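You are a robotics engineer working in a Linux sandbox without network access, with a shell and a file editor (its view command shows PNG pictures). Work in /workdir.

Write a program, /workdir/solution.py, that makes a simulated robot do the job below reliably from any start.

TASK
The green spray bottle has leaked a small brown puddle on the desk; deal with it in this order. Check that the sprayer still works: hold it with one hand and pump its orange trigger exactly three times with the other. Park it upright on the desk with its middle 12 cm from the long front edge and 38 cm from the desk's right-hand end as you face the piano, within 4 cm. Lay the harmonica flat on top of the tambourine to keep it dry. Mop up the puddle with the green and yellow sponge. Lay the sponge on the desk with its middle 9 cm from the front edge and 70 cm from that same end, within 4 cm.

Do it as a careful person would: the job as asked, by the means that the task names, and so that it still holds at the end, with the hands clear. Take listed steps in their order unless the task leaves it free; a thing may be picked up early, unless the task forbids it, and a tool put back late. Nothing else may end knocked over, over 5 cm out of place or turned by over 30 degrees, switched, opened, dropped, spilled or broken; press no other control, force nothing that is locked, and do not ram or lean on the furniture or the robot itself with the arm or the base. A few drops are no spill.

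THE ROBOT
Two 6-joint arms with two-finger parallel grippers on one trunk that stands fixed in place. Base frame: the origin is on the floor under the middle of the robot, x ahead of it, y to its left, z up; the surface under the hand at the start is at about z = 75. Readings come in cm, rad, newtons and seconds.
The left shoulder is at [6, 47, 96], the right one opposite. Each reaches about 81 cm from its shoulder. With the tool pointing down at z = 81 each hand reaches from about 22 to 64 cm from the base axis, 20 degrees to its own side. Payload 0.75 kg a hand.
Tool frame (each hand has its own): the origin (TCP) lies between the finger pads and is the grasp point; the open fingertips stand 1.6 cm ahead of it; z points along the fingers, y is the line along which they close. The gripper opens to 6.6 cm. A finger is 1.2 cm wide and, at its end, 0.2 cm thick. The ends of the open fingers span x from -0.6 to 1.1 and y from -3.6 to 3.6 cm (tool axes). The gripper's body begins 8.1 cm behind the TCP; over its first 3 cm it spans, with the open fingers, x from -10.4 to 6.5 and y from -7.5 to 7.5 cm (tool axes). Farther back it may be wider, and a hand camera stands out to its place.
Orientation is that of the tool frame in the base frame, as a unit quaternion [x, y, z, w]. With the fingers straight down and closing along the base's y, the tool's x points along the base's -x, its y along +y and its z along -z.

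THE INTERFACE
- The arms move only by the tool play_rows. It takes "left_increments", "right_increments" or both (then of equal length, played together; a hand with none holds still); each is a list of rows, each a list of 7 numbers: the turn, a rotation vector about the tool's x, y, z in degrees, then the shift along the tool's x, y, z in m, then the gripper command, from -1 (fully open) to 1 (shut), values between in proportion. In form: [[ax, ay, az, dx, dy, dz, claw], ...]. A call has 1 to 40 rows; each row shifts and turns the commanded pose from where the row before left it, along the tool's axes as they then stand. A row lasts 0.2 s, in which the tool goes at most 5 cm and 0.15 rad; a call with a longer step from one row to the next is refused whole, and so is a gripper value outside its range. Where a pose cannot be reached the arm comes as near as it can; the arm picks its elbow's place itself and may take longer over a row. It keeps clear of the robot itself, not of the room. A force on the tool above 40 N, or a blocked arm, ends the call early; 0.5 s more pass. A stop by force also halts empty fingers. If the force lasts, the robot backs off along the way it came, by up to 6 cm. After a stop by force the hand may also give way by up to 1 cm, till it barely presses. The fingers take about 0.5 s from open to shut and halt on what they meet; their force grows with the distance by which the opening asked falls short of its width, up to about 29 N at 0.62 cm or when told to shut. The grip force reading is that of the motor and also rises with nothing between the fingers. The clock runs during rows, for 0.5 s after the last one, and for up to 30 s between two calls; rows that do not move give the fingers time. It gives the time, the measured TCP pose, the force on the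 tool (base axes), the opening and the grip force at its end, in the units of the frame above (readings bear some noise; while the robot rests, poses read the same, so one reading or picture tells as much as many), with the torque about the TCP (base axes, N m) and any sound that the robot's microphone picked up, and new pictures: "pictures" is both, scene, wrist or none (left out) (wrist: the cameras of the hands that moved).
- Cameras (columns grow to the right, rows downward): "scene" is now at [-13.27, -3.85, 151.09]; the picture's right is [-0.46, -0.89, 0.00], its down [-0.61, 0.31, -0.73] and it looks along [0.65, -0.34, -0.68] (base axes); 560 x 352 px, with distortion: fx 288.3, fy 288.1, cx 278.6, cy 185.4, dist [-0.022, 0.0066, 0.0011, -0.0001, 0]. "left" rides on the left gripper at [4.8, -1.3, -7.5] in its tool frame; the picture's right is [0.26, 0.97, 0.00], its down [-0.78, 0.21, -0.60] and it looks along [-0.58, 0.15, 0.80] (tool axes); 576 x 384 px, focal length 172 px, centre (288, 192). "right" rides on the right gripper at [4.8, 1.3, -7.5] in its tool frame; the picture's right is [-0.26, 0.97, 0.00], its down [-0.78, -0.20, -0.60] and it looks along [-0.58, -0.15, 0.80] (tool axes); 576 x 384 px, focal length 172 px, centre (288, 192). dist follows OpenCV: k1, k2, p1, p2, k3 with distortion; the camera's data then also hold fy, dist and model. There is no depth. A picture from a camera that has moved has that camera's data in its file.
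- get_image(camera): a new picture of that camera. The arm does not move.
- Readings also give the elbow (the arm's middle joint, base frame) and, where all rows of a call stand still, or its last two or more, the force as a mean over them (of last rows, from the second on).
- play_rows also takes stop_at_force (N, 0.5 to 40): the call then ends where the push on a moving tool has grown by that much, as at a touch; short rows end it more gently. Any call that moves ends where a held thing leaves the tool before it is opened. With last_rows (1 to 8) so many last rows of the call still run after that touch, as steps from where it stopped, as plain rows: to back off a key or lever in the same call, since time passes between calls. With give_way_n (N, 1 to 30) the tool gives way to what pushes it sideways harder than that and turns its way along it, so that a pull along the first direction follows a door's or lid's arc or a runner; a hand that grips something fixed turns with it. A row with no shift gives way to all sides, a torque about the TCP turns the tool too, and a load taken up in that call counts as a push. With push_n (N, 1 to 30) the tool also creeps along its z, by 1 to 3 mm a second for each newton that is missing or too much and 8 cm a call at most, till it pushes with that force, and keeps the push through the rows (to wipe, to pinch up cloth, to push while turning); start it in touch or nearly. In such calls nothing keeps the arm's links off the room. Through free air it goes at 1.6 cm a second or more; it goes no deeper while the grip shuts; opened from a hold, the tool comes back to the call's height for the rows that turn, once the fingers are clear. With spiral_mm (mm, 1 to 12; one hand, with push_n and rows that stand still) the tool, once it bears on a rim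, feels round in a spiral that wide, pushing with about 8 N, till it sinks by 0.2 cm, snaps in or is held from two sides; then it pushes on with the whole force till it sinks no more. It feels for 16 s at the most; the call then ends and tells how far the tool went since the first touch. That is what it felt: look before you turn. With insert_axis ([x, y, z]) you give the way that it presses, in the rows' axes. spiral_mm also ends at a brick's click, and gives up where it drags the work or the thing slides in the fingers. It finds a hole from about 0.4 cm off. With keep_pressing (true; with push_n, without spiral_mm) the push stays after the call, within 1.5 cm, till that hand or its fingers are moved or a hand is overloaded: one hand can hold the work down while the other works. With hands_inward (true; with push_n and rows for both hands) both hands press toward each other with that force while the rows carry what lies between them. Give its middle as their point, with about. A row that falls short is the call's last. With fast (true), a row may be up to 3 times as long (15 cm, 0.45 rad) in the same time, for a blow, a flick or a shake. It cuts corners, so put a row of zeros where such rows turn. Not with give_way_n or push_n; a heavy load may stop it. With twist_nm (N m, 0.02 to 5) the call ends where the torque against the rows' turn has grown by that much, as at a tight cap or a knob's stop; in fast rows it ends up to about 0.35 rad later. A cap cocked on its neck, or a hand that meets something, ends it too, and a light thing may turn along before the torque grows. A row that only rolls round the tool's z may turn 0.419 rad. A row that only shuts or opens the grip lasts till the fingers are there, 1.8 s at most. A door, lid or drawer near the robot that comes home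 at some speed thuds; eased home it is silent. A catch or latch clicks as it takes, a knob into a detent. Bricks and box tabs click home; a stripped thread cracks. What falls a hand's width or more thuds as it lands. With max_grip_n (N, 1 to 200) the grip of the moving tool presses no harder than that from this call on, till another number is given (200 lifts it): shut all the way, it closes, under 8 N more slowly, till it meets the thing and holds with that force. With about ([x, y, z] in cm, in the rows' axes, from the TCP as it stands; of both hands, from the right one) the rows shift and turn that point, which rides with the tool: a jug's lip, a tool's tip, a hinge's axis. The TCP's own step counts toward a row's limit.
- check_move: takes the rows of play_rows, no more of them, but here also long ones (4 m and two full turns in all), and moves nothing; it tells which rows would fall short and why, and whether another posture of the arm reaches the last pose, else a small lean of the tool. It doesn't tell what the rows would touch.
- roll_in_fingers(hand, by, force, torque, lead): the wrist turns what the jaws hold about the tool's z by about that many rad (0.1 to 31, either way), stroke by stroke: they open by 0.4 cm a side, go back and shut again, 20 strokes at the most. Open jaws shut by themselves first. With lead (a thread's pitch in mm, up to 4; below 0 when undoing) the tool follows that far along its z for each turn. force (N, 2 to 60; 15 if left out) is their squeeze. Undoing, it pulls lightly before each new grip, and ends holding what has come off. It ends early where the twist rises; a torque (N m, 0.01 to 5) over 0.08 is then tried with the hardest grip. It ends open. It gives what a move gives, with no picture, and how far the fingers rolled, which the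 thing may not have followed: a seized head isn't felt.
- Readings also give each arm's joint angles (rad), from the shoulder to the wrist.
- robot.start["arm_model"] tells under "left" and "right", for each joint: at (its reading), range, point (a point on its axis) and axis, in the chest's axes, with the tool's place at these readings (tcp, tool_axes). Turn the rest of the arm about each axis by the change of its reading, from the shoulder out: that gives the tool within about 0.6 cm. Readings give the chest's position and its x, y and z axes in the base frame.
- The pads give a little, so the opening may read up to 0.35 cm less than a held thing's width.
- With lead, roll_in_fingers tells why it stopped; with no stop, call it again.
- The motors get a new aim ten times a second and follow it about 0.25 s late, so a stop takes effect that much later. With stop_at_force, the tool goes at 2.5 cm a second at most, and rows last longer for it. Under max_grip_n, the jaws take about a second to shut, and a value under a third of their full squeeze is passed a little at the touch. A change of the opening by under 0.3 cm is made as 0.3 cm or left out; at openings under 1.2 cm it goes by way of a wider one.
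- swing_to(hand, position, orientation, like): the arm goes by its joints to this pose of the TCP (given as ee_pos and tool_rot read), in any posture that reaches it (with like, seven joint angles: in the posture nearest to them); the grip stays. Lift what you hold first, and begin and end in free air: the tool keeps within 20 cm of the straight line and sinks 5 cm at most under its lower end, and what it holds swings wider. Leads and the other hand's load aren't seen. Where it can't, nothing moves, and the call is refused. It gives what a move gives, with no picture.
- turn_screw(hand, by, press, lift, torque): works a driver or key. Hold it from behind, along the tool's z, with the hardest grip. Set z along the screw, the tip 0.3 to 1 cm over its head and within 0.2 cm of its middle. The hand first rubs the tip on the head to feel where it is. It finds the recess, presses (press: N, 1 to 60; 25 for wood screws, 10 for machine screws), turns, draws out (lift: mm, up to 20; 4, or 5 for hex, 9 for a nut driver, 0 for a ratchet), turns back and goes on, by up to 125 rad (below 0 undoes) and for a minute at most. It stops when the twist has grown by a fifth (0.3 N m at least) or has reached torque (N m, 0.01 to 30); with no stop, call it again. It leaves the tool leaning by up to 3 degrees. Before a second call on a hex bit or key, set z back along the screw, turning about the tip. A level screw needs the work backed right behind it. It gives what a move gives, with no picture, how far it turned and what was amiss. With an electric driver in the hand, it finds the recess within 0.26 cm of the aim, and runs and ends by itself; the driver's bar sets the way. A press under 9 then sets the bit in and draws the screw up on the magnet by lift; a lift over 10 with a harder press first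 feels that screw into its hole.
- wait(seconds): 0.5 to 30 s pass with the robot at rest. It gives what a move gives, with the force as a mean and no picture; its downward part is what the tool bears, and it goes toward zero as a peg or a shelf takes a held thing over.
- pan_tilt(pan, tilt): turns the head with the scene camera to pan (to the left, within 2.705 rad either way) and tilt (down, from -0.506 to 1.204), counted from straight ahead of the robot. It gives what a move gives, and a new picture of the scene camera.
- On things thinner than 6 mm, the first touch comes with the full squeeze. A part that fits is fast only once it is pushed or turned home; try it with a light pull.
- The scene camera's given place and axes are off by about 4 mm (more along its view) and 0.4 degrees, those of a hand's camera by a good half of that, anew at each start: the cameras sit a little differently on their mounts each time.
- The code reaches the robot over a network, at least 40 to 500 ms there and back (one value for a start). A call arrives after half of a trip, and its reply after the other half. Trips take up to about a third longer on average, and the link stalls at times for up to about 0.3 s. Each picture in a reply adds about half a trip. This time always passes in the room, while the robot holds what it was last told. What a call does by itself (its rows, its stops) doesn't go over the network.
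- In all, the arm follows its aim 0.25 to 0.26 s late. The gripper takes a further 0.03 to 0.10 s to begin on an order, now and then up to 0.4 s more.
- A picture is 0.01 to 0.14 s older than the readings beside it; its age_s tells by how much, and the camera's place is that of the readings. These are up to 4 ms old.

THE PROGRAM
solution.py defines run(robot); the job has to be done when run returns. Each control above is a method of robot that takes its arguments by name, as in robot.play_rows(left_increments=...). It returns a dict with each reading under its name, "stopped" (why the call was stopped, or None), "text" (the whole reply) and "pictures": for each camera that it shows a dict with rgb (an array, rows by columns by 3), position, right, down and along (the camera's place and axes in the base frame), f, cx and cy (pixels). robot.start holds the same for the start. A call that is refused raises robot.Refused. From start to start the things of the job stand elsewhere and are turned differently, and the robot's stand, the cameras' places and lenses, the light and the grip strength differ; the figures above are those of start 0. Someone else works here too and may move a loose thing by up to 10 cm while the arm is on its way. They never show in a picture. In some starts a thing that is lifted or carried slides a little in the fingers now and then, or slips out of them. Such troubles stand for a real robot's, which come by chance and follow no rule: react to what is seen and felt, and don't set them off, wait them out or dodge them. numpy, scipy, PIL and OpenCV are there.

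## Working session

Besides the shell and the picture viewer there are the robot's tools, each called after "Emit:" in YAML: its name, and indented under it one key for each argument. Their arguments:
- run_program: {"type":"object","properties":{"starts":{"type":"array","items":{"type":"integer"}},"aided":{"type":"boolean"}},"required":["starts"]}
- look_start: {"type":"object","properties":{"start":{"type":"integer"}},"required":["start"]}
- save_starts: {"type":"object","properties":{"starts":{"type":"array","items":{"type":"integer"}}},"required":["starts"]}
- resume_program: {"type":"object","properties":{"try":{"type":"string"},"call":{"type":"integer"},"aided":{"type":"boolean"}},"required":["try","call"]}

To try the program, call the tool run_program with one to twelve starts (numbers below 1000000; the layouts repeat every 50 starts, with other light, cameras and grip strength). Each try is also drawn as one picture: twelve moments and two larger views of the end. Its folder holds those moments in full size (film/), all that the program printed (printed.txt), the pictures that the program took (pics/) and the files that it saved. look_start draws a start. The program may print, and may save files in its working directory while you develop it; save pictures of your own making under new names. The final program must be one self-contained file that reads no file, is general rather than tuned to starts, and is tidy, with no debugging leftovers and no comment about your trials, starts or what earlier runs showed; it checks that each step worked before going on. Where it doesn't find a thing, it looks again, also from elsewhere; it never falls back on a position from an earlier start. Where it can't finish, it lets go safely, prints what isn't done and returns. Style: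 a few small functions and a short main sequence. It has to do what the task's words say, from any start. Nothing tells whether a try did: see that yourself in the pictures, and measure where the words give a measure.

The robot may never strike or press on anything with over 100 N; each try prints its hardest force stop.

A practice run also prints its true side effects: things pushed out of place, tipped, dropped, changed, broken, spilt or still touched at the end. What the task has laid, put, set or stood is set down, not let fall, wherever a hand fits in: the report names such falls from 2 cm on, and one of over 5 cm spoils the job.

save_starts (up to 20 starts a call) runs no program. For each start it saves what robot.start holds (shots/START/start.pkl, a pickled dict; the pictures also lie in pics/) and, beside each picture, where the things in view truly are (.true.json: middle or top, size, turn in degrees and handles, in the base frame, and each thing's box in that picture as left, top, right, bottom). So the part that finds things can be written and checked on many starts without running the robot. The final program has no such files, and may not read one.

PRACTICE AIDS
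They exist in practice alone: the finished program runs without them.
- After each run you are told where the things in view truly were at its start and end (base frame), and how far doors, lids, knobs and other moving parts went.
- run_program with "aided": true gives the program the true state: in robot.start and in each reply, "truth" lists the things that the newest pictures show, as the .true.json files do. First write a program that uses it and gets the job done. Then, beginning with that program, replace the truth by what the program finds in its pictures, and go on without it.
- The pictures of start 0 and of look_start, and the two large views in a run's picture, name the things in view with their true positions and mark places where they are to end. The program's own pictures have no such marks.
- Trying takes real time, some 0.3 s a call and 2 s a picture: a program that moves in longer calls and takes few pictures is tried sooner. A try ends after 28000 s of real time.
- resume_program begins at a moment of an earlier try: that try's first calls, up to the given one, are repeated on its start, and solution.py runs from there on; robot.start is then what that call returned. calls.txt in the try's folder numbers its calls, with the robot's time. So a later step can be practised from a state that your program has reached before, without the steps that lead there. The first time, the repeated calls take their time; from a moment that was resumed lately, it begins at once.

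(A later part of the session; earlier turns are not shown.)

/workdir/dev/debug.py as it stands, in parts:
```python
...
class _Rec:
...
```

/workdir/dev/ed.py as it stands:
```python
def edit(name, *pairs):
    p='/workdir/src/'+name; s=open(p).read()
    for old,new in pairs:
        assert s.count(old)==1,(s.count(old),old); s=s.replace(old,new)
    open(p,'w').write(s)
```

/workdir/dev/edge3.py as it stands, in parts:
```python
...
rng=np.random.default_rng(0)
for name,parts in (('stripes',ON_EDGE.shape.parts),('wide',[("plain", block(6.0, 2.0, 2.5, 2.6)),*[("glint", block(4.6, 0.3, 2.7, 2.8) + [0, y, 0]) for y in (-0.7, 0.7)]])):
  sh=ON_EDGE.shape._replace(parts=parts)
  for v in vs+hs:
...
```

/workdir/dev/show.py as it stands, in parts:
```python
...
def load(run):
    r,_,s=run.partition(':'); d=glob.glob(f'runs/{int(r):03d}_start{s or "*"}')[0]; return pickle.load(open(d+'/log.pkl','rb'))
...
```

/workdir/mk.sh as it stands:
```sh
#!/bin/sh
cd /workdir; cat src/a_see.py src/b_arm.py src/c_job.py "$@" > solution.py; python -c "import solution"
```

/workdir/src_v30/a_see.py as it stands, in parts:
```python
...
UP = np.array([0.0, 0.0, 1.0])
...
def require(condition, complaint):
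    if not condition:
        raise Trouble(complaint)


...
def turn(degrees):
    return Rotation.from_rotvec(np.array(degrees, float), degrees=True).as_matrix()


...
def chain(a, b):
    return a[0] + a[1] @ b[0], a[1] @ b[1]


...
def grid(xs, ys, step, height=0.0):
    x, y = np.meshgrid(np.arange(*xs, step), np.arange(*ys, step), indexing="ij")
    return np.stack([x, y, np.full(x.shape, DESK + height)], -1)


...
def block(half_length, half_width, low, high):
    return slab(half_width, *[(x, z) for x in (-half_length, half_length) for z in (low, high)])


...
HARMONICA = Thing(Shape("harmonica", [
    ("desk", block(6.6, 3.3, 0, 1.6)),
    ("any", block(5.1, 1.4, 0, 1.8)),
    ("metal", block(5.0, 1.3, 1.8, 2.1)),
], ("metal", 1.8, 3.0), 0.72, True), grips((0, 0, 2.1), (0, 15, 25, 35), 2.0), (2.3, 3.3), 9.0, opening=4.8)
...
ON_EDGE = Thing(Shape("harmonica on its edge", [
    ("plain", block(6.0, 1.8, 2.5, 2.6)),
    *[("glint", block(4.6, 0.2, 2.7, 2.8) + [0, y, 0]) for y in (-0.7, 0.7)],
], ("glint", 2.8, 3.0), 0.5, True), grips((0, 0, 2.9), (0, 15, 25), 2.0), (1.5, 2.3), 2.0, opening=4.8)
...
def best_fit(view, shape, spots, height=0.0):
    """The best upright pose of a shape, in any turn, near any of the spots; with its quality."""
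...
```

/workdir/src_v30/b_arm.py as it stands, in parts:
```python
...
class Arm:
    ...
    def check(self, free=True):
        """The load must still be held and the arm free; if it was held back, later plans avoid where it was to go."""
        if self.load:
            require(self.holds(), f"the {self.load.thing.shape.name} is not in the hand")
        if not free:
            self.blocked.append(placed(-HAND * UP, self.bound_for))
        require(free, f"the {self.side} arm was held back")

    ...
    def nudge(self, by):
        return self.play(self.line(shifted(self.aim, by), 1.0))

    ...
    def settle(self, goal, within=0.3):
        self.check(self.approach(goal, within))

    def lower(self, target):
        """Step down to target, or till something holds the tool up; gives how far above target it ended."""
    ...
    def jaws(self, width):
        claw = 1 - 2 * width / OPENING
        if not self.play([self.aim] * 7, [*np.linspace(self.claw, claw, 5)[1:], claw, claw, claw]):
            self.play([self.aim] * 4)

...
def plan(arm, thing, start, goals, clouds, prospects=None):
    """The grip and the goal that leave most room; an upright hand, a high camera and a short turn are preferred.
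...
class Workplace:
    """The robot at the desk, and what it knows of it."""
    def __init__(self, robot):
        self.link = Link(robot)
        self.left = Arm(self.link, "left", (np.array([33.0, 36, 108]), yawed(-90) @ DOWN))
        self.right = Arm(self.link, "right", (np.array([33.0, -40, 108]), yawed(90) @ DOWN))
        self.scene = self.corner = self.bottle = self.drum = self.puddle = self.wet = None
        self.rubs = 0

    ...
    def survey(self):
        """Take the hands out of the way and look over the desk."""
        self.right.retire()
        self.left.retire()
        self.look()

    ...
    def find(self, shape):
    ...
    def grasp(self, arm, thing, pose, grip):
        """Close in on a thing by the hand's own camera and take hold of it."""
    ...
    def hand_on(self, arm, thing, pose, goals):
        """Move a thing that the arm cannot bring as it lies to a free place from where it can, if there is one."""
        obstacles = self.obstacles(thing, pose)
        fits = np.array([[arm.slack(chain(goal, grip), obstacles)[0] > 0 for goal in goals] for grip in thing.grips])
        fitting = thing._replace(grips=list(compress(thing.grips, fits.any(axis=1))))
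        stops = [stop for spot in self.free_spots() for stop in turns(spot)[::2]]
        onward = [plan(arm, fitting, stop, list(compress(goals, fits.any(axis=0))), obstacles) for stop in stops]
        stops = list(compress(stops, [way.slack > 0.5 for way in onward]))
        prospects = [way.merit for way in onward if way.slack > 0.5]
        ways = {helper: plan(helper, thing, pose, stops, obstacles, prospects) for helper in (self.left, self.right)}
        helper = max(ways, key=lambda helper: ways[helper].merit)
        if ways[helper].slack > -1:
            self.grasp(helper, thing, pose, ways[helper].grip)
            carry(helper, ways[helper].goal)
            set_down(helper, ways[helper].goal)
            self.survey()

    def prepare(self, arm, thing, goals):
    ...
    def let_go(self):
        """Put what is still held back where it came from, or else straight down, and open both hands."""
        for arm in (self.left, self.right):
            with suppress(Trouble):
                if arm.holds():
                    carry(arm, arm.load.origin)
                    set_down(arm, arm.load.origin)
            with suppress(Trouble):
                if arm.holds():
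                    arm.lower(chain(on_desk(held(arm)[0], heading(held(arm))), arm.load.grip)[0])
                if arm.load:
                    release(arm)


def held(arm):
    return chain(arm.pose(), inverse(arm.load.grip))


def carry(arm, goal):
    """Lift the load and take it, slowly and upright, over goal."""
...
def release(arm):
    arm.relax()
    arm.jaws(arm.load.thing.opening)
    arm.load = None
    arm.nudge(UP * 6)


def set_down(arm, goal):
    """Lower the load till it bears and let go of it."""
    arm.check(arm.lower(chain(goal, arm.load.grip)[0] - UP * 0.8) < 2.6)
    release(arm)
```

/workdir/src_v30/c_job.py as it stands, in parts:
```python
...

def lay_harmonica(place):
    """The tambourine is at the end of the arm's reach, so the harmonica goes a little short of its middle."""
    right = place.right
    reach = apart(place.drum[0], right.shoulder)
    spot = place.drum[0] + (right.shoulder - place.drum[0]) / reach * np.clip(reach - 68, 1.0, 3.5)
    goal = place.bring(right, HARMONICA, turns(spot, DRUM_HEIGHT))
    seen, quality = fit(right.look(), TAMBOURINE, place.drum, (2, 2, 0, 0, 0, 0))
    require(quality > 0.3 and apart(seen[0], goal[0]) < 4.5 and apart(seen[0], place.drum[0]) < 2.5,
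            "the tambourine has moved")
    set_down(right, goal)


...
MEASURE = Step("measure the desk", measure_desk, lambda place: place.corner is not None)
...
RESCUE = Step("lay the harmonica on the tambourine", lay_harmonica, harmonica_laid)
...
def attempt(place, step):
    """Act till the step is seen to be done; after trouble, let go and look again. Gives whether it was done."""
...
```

```bash
cd /workdir; python - <<'E'
import sys; sys.path.insert(0,'dev'); from ed import edit
edit('a_see.py',
('''    ("plain", block(6.0, 1.8, 2.5, 2.6)),
    *[("glint", block(4.6, 0.2, 2.7, 2.8) + [0, y, 0]) for y in (-0.7, 0.7)],''',
'''    ("plain", block(6.0, 2.0, 2.5, 2.6)),
    *[("glint", block(4.6, 0.3, 2.7, 2.8) + [0, y, 0]) for y in (-0.7, 0.7)],'''))
edit('b_arm.py',
('''self.scene = self.corner = self.bottle = self.drum = self.puddle = self.wet = None''','''self.scene = self.corner = self.bottle = self.drum = self.puddle = self.wet = self.lost = None'''),
('''        ways = {helper: plan(helper, thing, pose, stops, obstacles, prospects) for helper in (self.left, self.right)}
        helper = max(ways, key=lambda helper: ways[helper].merit)
        if ways[helper].slack > -1:
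            self.grasp(helper, thing, pose, ways[helper].grip)
            carry(helper, ways[helper].goal)
            set_down(helper, ways[helper].goal)
            self.survey()
''','''        helper, way = self.better_arm(thing, pose, stops, prospects)
        if way.slack > -1:
            self.grasp(helper, thing, pose, way.grip)
            carry(helper, way.goal)
            set_down(helper, way.goal)
            self.survey()

    def better_arm(self, thing, pose, goals, prospects=None):
        """The arm that is better placed to take a thing to one of the goals, with its plan."""
        obstacles = self.obstacles(thing, pose)
        return max(((arm, plan(arm, thing, pose, goals, obstacles, prospects)) for arm in (self.left, self.right)),
                   key=lambda choice: choice[1].merit)
'''),
('''                if arm.load:
                    release(arm)
''','''                if arm.load:
                    self.lost = held(arm)[0]
                    release(arm)
'''),
('''    """Lower the load till it bears and let go of it."""
    arm.check(arm.lower(chain(goal, arm.load.grip)[0] - UP * 0.8) < 2.6)''','''    """Lower the load till it bears, which is sooner if it has slid in the fingers, and let go of it."""
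    arm.check(arm.lower(chain(goal, arm.load.grip)[0] - UP * 0.8) < 3.8)'''))
edit('c_job.py',
('''def lay_harmonica(place):
    """The tambourine is at the end of the arm's reach, so the harmonica goes a little short of its middle."""
    right = place.right
''','''def tip_flat(place):
    """Take a harmonica that has fallen on its edge, roll it past its tipping point and draw the fingers out."""
    pose, quality = best_fit(place.scene, ON_EDGE.shape, grid((-6, 7), (-6, 7), 1.5).reshape(-1, 3) + place.lost)
    arm, way = place.better_arm(ON_EDGE, pose, [chain(pose, (UP * 2.5, turn([roll, 0, 0]))) for roll in (-50, 50)])
    require(quality > ON_EDGE.shape.least and way.slack > -1, "the harmonica is not to be had")
    place.grasp(arm, ON_EDGE, pose, way.grip)
    rolled = chain(way.goal, way.grip)
    arm.nudge(UP * 4)
    arm.settle(rolled)
    arm.lower(rolled[0] - UP * 1.6)
    arm.jaws(3.0)
    arm.load = None
    arm.nudge(-rolled[1][:, 2] * 6)
    place.survey()


def lay_harmonica(place):
    """The tambourine is at the end of the arm's reach, so the harmonica goes a little short of its middle."""
    right = place.right
    try:
        place.find(HARMONICA.shape)
    except Trouble:
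        require(place.lost is not None, "the harmonica is not to be seen")
        tip_flat(place)
'''))
E
cat > dev/x.py <<'E'

def run(robot):
    start = pickle.load(open('/workdir/runs/026_start25/log.pkl', 'rb'))[0]
    now = robot.start
    class R:
        Refused = robot.Refused
        def __getattr__(s, n): return getattr(rec, n)
    rec = _Rec(robot); r = R(); r.start = {**start, **now, 'pictures': start['pictures']}
    place = Workplace(r); arm = place.right
    arm.adrift = place.left.adrift = True
    try:
        attempt(place, MEASURE)
        place.lost = np.array([33.0, -10.7, 82])
        print(attempt(place, RESCUE))
    except Exception: print(traceback.format_exc()[-1200:])
    pickle.dump((start, _LOG, _FITS), open('log.pkl', 'wb')); open('notes.txt', 'w').write('\n'.join(_NOTES) + '\n')
E
./mk.sh dev/debug.py dev/x.py
```

```text
(no output)
```

Emit:
resume_program:
  try: "026_start25"
  call: 149

```text
start 25: the program ran to its end; ended at 491 s after 72 calls; force stops 0; side effects: none; picture: runs/031_start25/film.png
truly, at the start (base frame, cm): plant mister middle [29.1, -6.8, 86.2], turned 82.0 degrees; plant mister trigger middle [28.7, -9.9, 93.0], turned to -0.0 degrees (shut 0.0, open 20.0); desk front strip top [36.5, 50.0, 75.0], turned -90.0 degrees; harmonica middle [44.8, -12.0, 76.0], turned 67.0 degrees; tambourine middle [60.5, -14.0, 77.4], turned -90.0 degrees; sponge middle [33.1, 16.0, 76.6]; water jug middle [58.0, -37.0, 82.2], turned 110.0 degrees; lid middle [52.2, -60.8, 96.0], turned -90.0 degrees; wireless headphones middle [61.0, 12.0, 78.7], turned -90.0 degrees; water bottle middle [52.2, -60.8, 85.6], turned -90.0 degrees; yellow memory stick middle [65.5, 25.0, 75.4], turned -90.0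 degrees; pencil middle [75.5, -8.5, 75.4], turned -97.0 degrees
truly, at the end (base frame, cm): plant mister middle [34.4, -28.1, 86.2], turned 73.0 degrees; plant mister trigger middle [33.5, -31.0, 93.0], turned to -0.0 degrees (shut 0.0, open 20.0); desk front strip top [36.5, 50.0, 75.0], turned -90.0 degrees; harmonica middle [60.0, -14.2, 80.9], turned 179.0 degrees; tambourine middle [60.5, -14.0, 77.4], turned -90.0 degrees; sponge middle [33.1, 16.0, 76.6]; lid middle [52.2, -60.8, 96.0], turned -90.0 degrees; water jug middle [58.0, -37.0, 82.2], turned 110.0 degrees; water bottle middle [52.2, -60.8, 85.6], turned -90.0 degrees; mug middle [61.0, 47.0, 79.7], turned -60.0 degrees
truly, parts that move: plant mister trigger turns from 0 (shut) to 20 (open) degrees: -0 at the start, -0 to -0 on the way, -0 at the end; c seven piano key turns from 0 (shut) to 2 (open) degrees: -0 at the start, -0 to -0 on the way, -0 at the end; b six piano key turns from 0 (shut) to 2 (open) degrees: -0 at the start, -0 to -0 on the way, -0 at the end; a six piano key turns from 0 (shut) to 2 (open) degrees: -0 at the start, -0 to -0 on the way, -0 at the end; a sharp six piano key turns from 0 (shut) to 2 (open) degrees: -0 at the start, -0 to -0 on the way, -0 at the end
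True
```

```bash
cd /workdir; grep -v "plan " runs/031_start25/notes.txt | cut -c1-170 | sed -n 1,75p
```

```text
[3 324s] fit 3 spray bottle [ 35.13 -27.67  75.  ] [-105.    0.    0.] q 0.50
[3 324s] fit 3 tambourine [ 60.94 -14.37  75.  ] [2. 0. 0.] q 0.90
[4 324s] reg [ 0.75 -0.43  0.15] [ 0.21 -2.11  1.88] 0.83
[5 324s] reg [ 0.75 -1.33  0.65] [ 0.34 -0.19  2.87] 0.78
[5 324s] corner [ 23.12 -66.25   0.  ]
[6 331s] fit 6 spray bottle [ 35.15 -27.67  75.  ] [-103.    0.    0.] q 0.50
[7 334s] fit 7 spray bottle [ 35.12 -27.69  75.  ] [-104.    0.    0.] q 0.51
[7 334s] fit 7 tambourine [ 60.94 -14.38  75.  ] [1. 0. 0.] q 0.91
[7 334s] fit 7 harmonica [ 56.26 -14.43  75.  ] [-93.   0.   0.] q 0.51
[8 334s] reg [ 0.21 -0.03 -0.09] [-0.02  0.09  0.06] 0.83
[8 334s] fit 8 harmonica [ 58.56 -35.55  75.  ] [167.   0.   0.] q 0.65
[10 349s] lens [-0.29  0.2   0.05] 0.87
[10 349s] reg [-0.63 -0.27  0.17] [-0.27 -0.17  0.17] 0.88
[11 357s] fit 10 harmonica [58.66  4.87 75.  ] [176.   0.   0.] q 0.52
[12 357s] reg [0.43 0.08 0.23] [-0.3   0.5   0.36] 0.77
[12 357s] fit 12 harmonica [47.29 52.37 75.  ] [-88.   0.   0.] q 0.53
[14 368s] lens [ 0.47 -0.06 -0.3 ] 0.86
[14 368s] reg [-0.6   0.87 -0.13] [ 0.28  0.02 -0.13] 0.87
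[15 376s] fit 14 harmonica [ 57.49 -36.71  75.  ] [49.  0.  0.] q 0.59
[15 376s] fit 7 harmonica on its [ 31.36 -10.75  75.  ] [-71.   0.   0.] q 0.57
[18 390s] reg [-0.16 -0.28 -0.03] [-0.5   0.35 -0.44] 0.83
[18 390s] fit 18 harmonica on its [ 30.12 -10.91  75.  ] [-71.   0.   0.] q 0.48
[19 393s]   jaws l [30.58 -8.77 85.26] -> None lag [ 0.   0.4 -0.6] F [-1.  2.  3.] w 4.80 0.10
[20 394s]   approach l [29.52 -9.21 82.64] miss [-0.03  0.19 -0.24] lag [ 0.1  0.2 -0.4] F [ 4. -5.  5.] w 4.80 0.10
[21 394s] fit 21 harmonica on its [ 30.05 -10.69  75.  ] [-71.   0.   0.] q 0.49
[22 396s]   approach l [29.37 -8.81 81.27] miss [ 0.02  0.   -0.07] lag [ 0.   0.2 -0.3] F [ 2. -5.  6.] w 4.80 0.10
[23 396s] fit 23 harmonica on its [ 30.02 -10.64  75.  ] [-71.   0.   0.] q 0.44
[23 396s]   approach l [29.37 -8.81 81.27] miss [ 0.01  0.06 -0.07] lag [ 0.   0.2 -0.3] F [ 2. -5.  6.] w 4.80 0.10
[27 400s]   lower l [29.3  -8.63 77.83] -> -0.07 lag [-0.3  0.7 -0.9] F [-8. 17.  5.] w 4.80 0.00
[28 403s]   jaws l [29.4  -8.77 77.86] -> None lag [-0.2  0.6 -0.9] F [-6. 12.  2.] w 2.01 32.40
[29 404s]   nudge l [29.11 -8.15 79.2 ] -> True lag [-0.5  1.2 -3.5] F [ -1.   3. -10.] w 2.01 32.50
[31 412s]   approach l [32.63 -8.03 79.39] miss [ 0.18 -0.11 -0.02] lag [-0.4  0.5 -1. ] F [-18.  20.   6.] w 2.01 32.60
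[36 417s]   lower l [33.06 -8.56 78.37] -> 0.6 lag [ 0.2 -0.3  1.4] F [ 9. -6. 14.] w 2.01 32.80
[37 419s]   jaws l [33.06 -8.49 78.14] -> None lag [ 0.2 -0.2  1.1] F [ 5. -1. 15.] w 2.79 0.00
[38 421s]   nudge l [35.24 -4.32 78.24] -> True lag [-0.7  0.2 -2.3] F [ 17. -20.  -9.] w 2.97 0.00
[39 423s]   nudge l [35.66 -4.09 83.51] -> True lag [-0.3  0.5 -3. ] F [ 13. -14.  -8.] w 3.03 0.00
[41 432s] fit 41 spray bottle [ 35.14 -27.65  75.  ] [-103.    0.    0.] q 0.51
[41 432s] fit 41 harmonica [ 32.86 -10.48  75.  ] [-65.   0.   0.] q 0.79
[43 444s] lens [ 0.52 -0.07 -0.46] 0.92
[43 444s] reg [-0.26 -0.05 -0.29] [0.78 0.93 0.48] 0.77
[43 444s] fit 43 harmonica [ 32.49 -10.3   75.  ] [-65.   0.   0.] q 0.84
[44 447s]   jaws r [31.68 -8.82 84.41] -> None lag [-0.1 -0.1 -0.4] F [ -8. -18.   2.] w 4.80 0.10
[45 449s]   approach r [31.62 -8.45 81.9 ] miss [ 0.02 -0.04 -0.3 ] lag [ 0.1  0.  -0.1] F [1. 3. 4.] w 4.80 0.10
[46 449s] fit 46 harmonica [ 32.57 -10.31  75.  ] [-66.   0.   0.] q 0.79
[47 450s]   approach r [31.56 -8.59 80.27] miss [0.19 0.1  0.13] lag [-0.1 -0.1 -0.2] F [-1. -1.  4.] w 4.80 0.10
[48 450s] fit 48 harmonica [ 32.62 -10.36  75.  ] [-66.   0.   0.] q 0.73
[48 450s]   approach r [31.56 -8.59 80.27] miss [0.23 0.05 0.13] lag [-0.1 -0.1 -0.2] F [-1. -1.  4.] w 4.80 0.10
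[52 455s]   lower r [31.79 -8.58 77.15] -> 0.05 lag [-0.4 -0.3 -0.4] F [ -8. -14.   6.] w 4.80 0.10
[53 457s]   jaws r [31.89 -8.49 77.11] -> None lag [-0.3 -0.2 -0.4] F [-3. -3.  5.] w 2.70 32.40
[55 460s]   approach r [32.   -8.36 86.33] miss [-0.11 -0.15 -0.23] lag [-0.2 -0.4 -2.3] F [ 5. 13. -6.] w 2.70 32.40
[57 467s]   approach r [ 58.09 -15.18  86.04] miss [-0.01  0.29  0.06] lag [-0.6 -0.3 -1. ] F [-17. -11.   1.] w 2.70 32.60
[58 467s] fit 58 tambourine [ 60.62 -14.25  75.  ] [1. 0. 0.] q 0.55
[66 475s]   lower r [ 58.49 -14.61  82.01] -> 0.91 lag [0.5 0.2 1.4] F [ 7.  7. 18.] w 2.70 32.90
[67 476s]   relax r [ 58.24 -14.66  82.17] -> None lag [-0.2 -0.1 -0.5] F [-16. -14.   2.] w 2.70 32.90
[68 478s]   jaws r [ 58.23 -14.67  82.07] -> None lag [-0.3 -0.1 -0.6] F [-8. -5.  2.] w 4.80 0.10
[69 480s]   nudge r [ 57.77 -14.98  85.21] -> True lag [-0.7 -0.4 -3.5] F [-1. -0. -9.] w 4.80 0.10
[70 483s]   nudge r [ 58.06 -14.78  91.18] -> True lag [-0.4 -0.2 -3.5] F [-0.  0. -8.] w 4.80 0.00
[72 491s] fit 72 spray bottle [ 35.11 -27.65  75.  ] [-105.    0.    0.] q 0.51
[72 491s] fit 72 tambourine [ 60.93 -14.36  75.  ] [-7.  0.  0.] q 0.88
```

View /workdir/runs/031_start25/film.png

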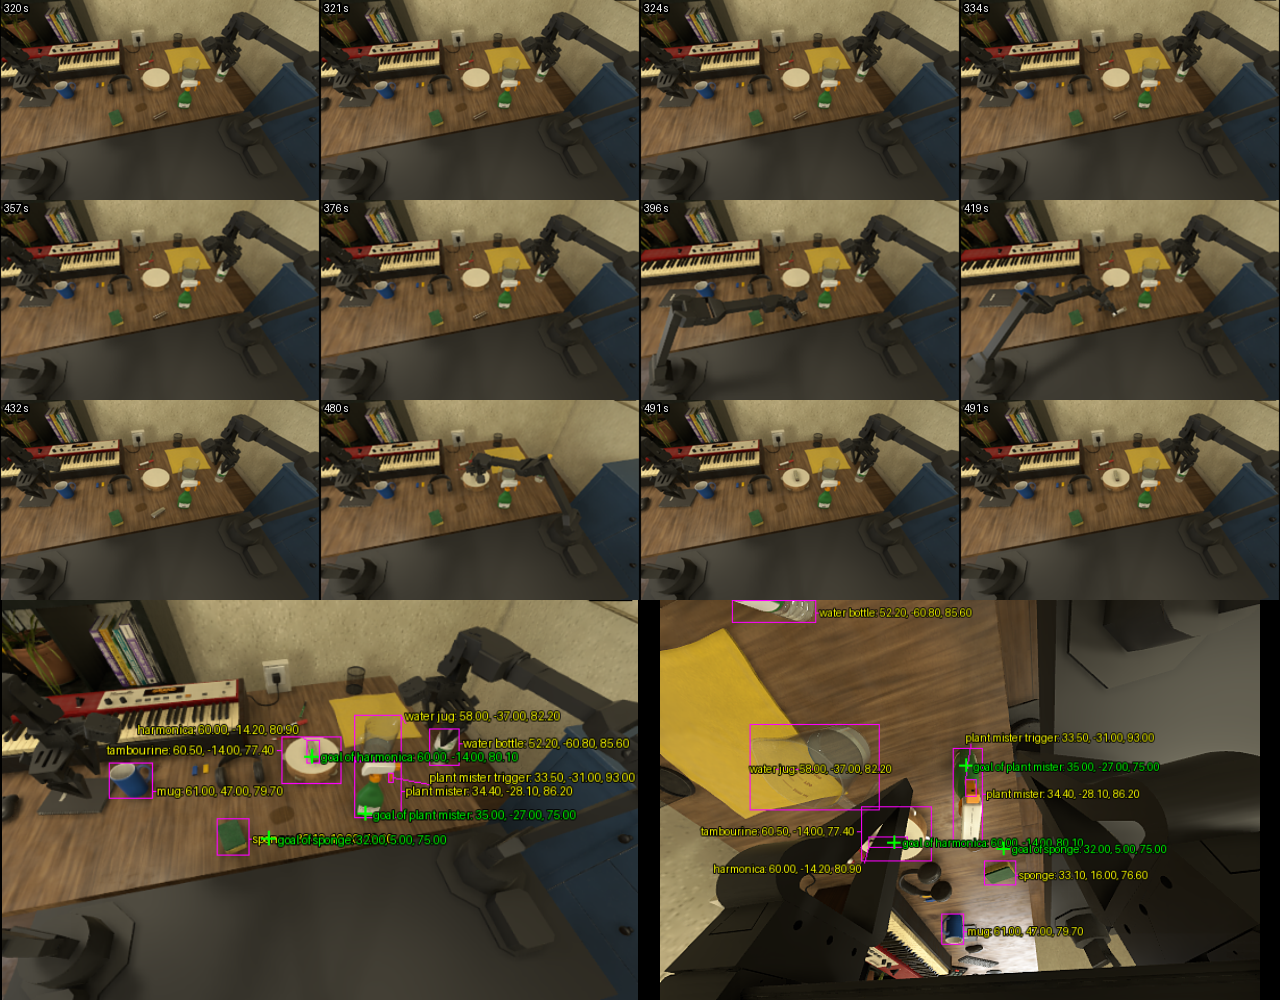

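```bash
cd /workdir; ./mk.sh dev/debug.py; cat dev/sum.py | head -40; cat dev/st.py
```

```text
"""One line for each try: puddle rest and clicks, and a sheet of the puddle's place before and after."""
import sys,glob,pickle; sys.path[:0]=['dev','src']
import numpy as np, cv2, a_see as S
from viz import montage
ims=[]
for d in sorted(sum((glob.glob('runs/%03d_start*'%int(r)) for r in sys.argv[1:]),[]),key=lambda d:(d[:8],int(d.split('start')[1]))):
    st,log,fits=pickle.load(open(d+'/log.pkl','rb'))
    sc=[l[2]['pictures']['scene'] for l in log if 'scene' in (l[2].get('pictures') or {})]
    g=S.grid((20,68),(-34,22),0.25)[::-1,::-1]; v=S.View(sc[-1]); im=np.clip(v.sample(v.rgb,g)*1.3,0,255).astype(np.uint8)
    cv2.putText(im,d[5:].replace('_start',':')+' c%d'%sum(str(l[2].get('heard')).count('click') for l in log),(2,12),0,.45,(255,255,0)); ims.append(im)
montage(ims,6,'tmp/a.png')
import sys,glob,pickle,re
import numpy as np
exec(open('src/a_see.py').read()+open('src/b_arm.py').read())
for d in sorted(sum((glob.glob('runs/%03d_start*'%int(r)) for r in sys.argv[1:]),[])):
    st,log,fits=pickle.load(open(d+'/log.pkl','rb'))
    notes=open(d+'/notes.txt').read()
    calls=[int(c) for c in re.findall(r'\[(\d+) \d+s\] stains',notes)]
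    sc={i+1:l[2]['pictures']['scene'] for i,l in enumerate(log) if 'scene' in (l[2].get('pictures') or {})}
    calls=[c for c in calls if c in sc]
    if len(calls)<2: continue
    corner=np.array(re.search(r'corner \[(.*?)\]',notes).group(1).split(),float)
    spots=grid((corner[0]+3,54),(-40,40),.25)
    drum=[f[5][0][0] for f in fits if f[1]=='tambourine'][-1]
    v=View(sc[calls[-2]]); lab,_=ndimage.label(stains(v,spots)&(apart(spots,drum)>14)); a=np.bincount(lab.ravel(),minlength=2)[1:]; P=lab==1+a.argmax()
    w=View(sc[calls[-1]]); s=stains(w,spots)
    print(d,P.sum()/16,'rest',s[P].sum()/16,'near',s[ndimage.binary_dilation(P,iterations=12)].sum()/16,'bare %.2f'%w.bare(spots)[P].mean())
```

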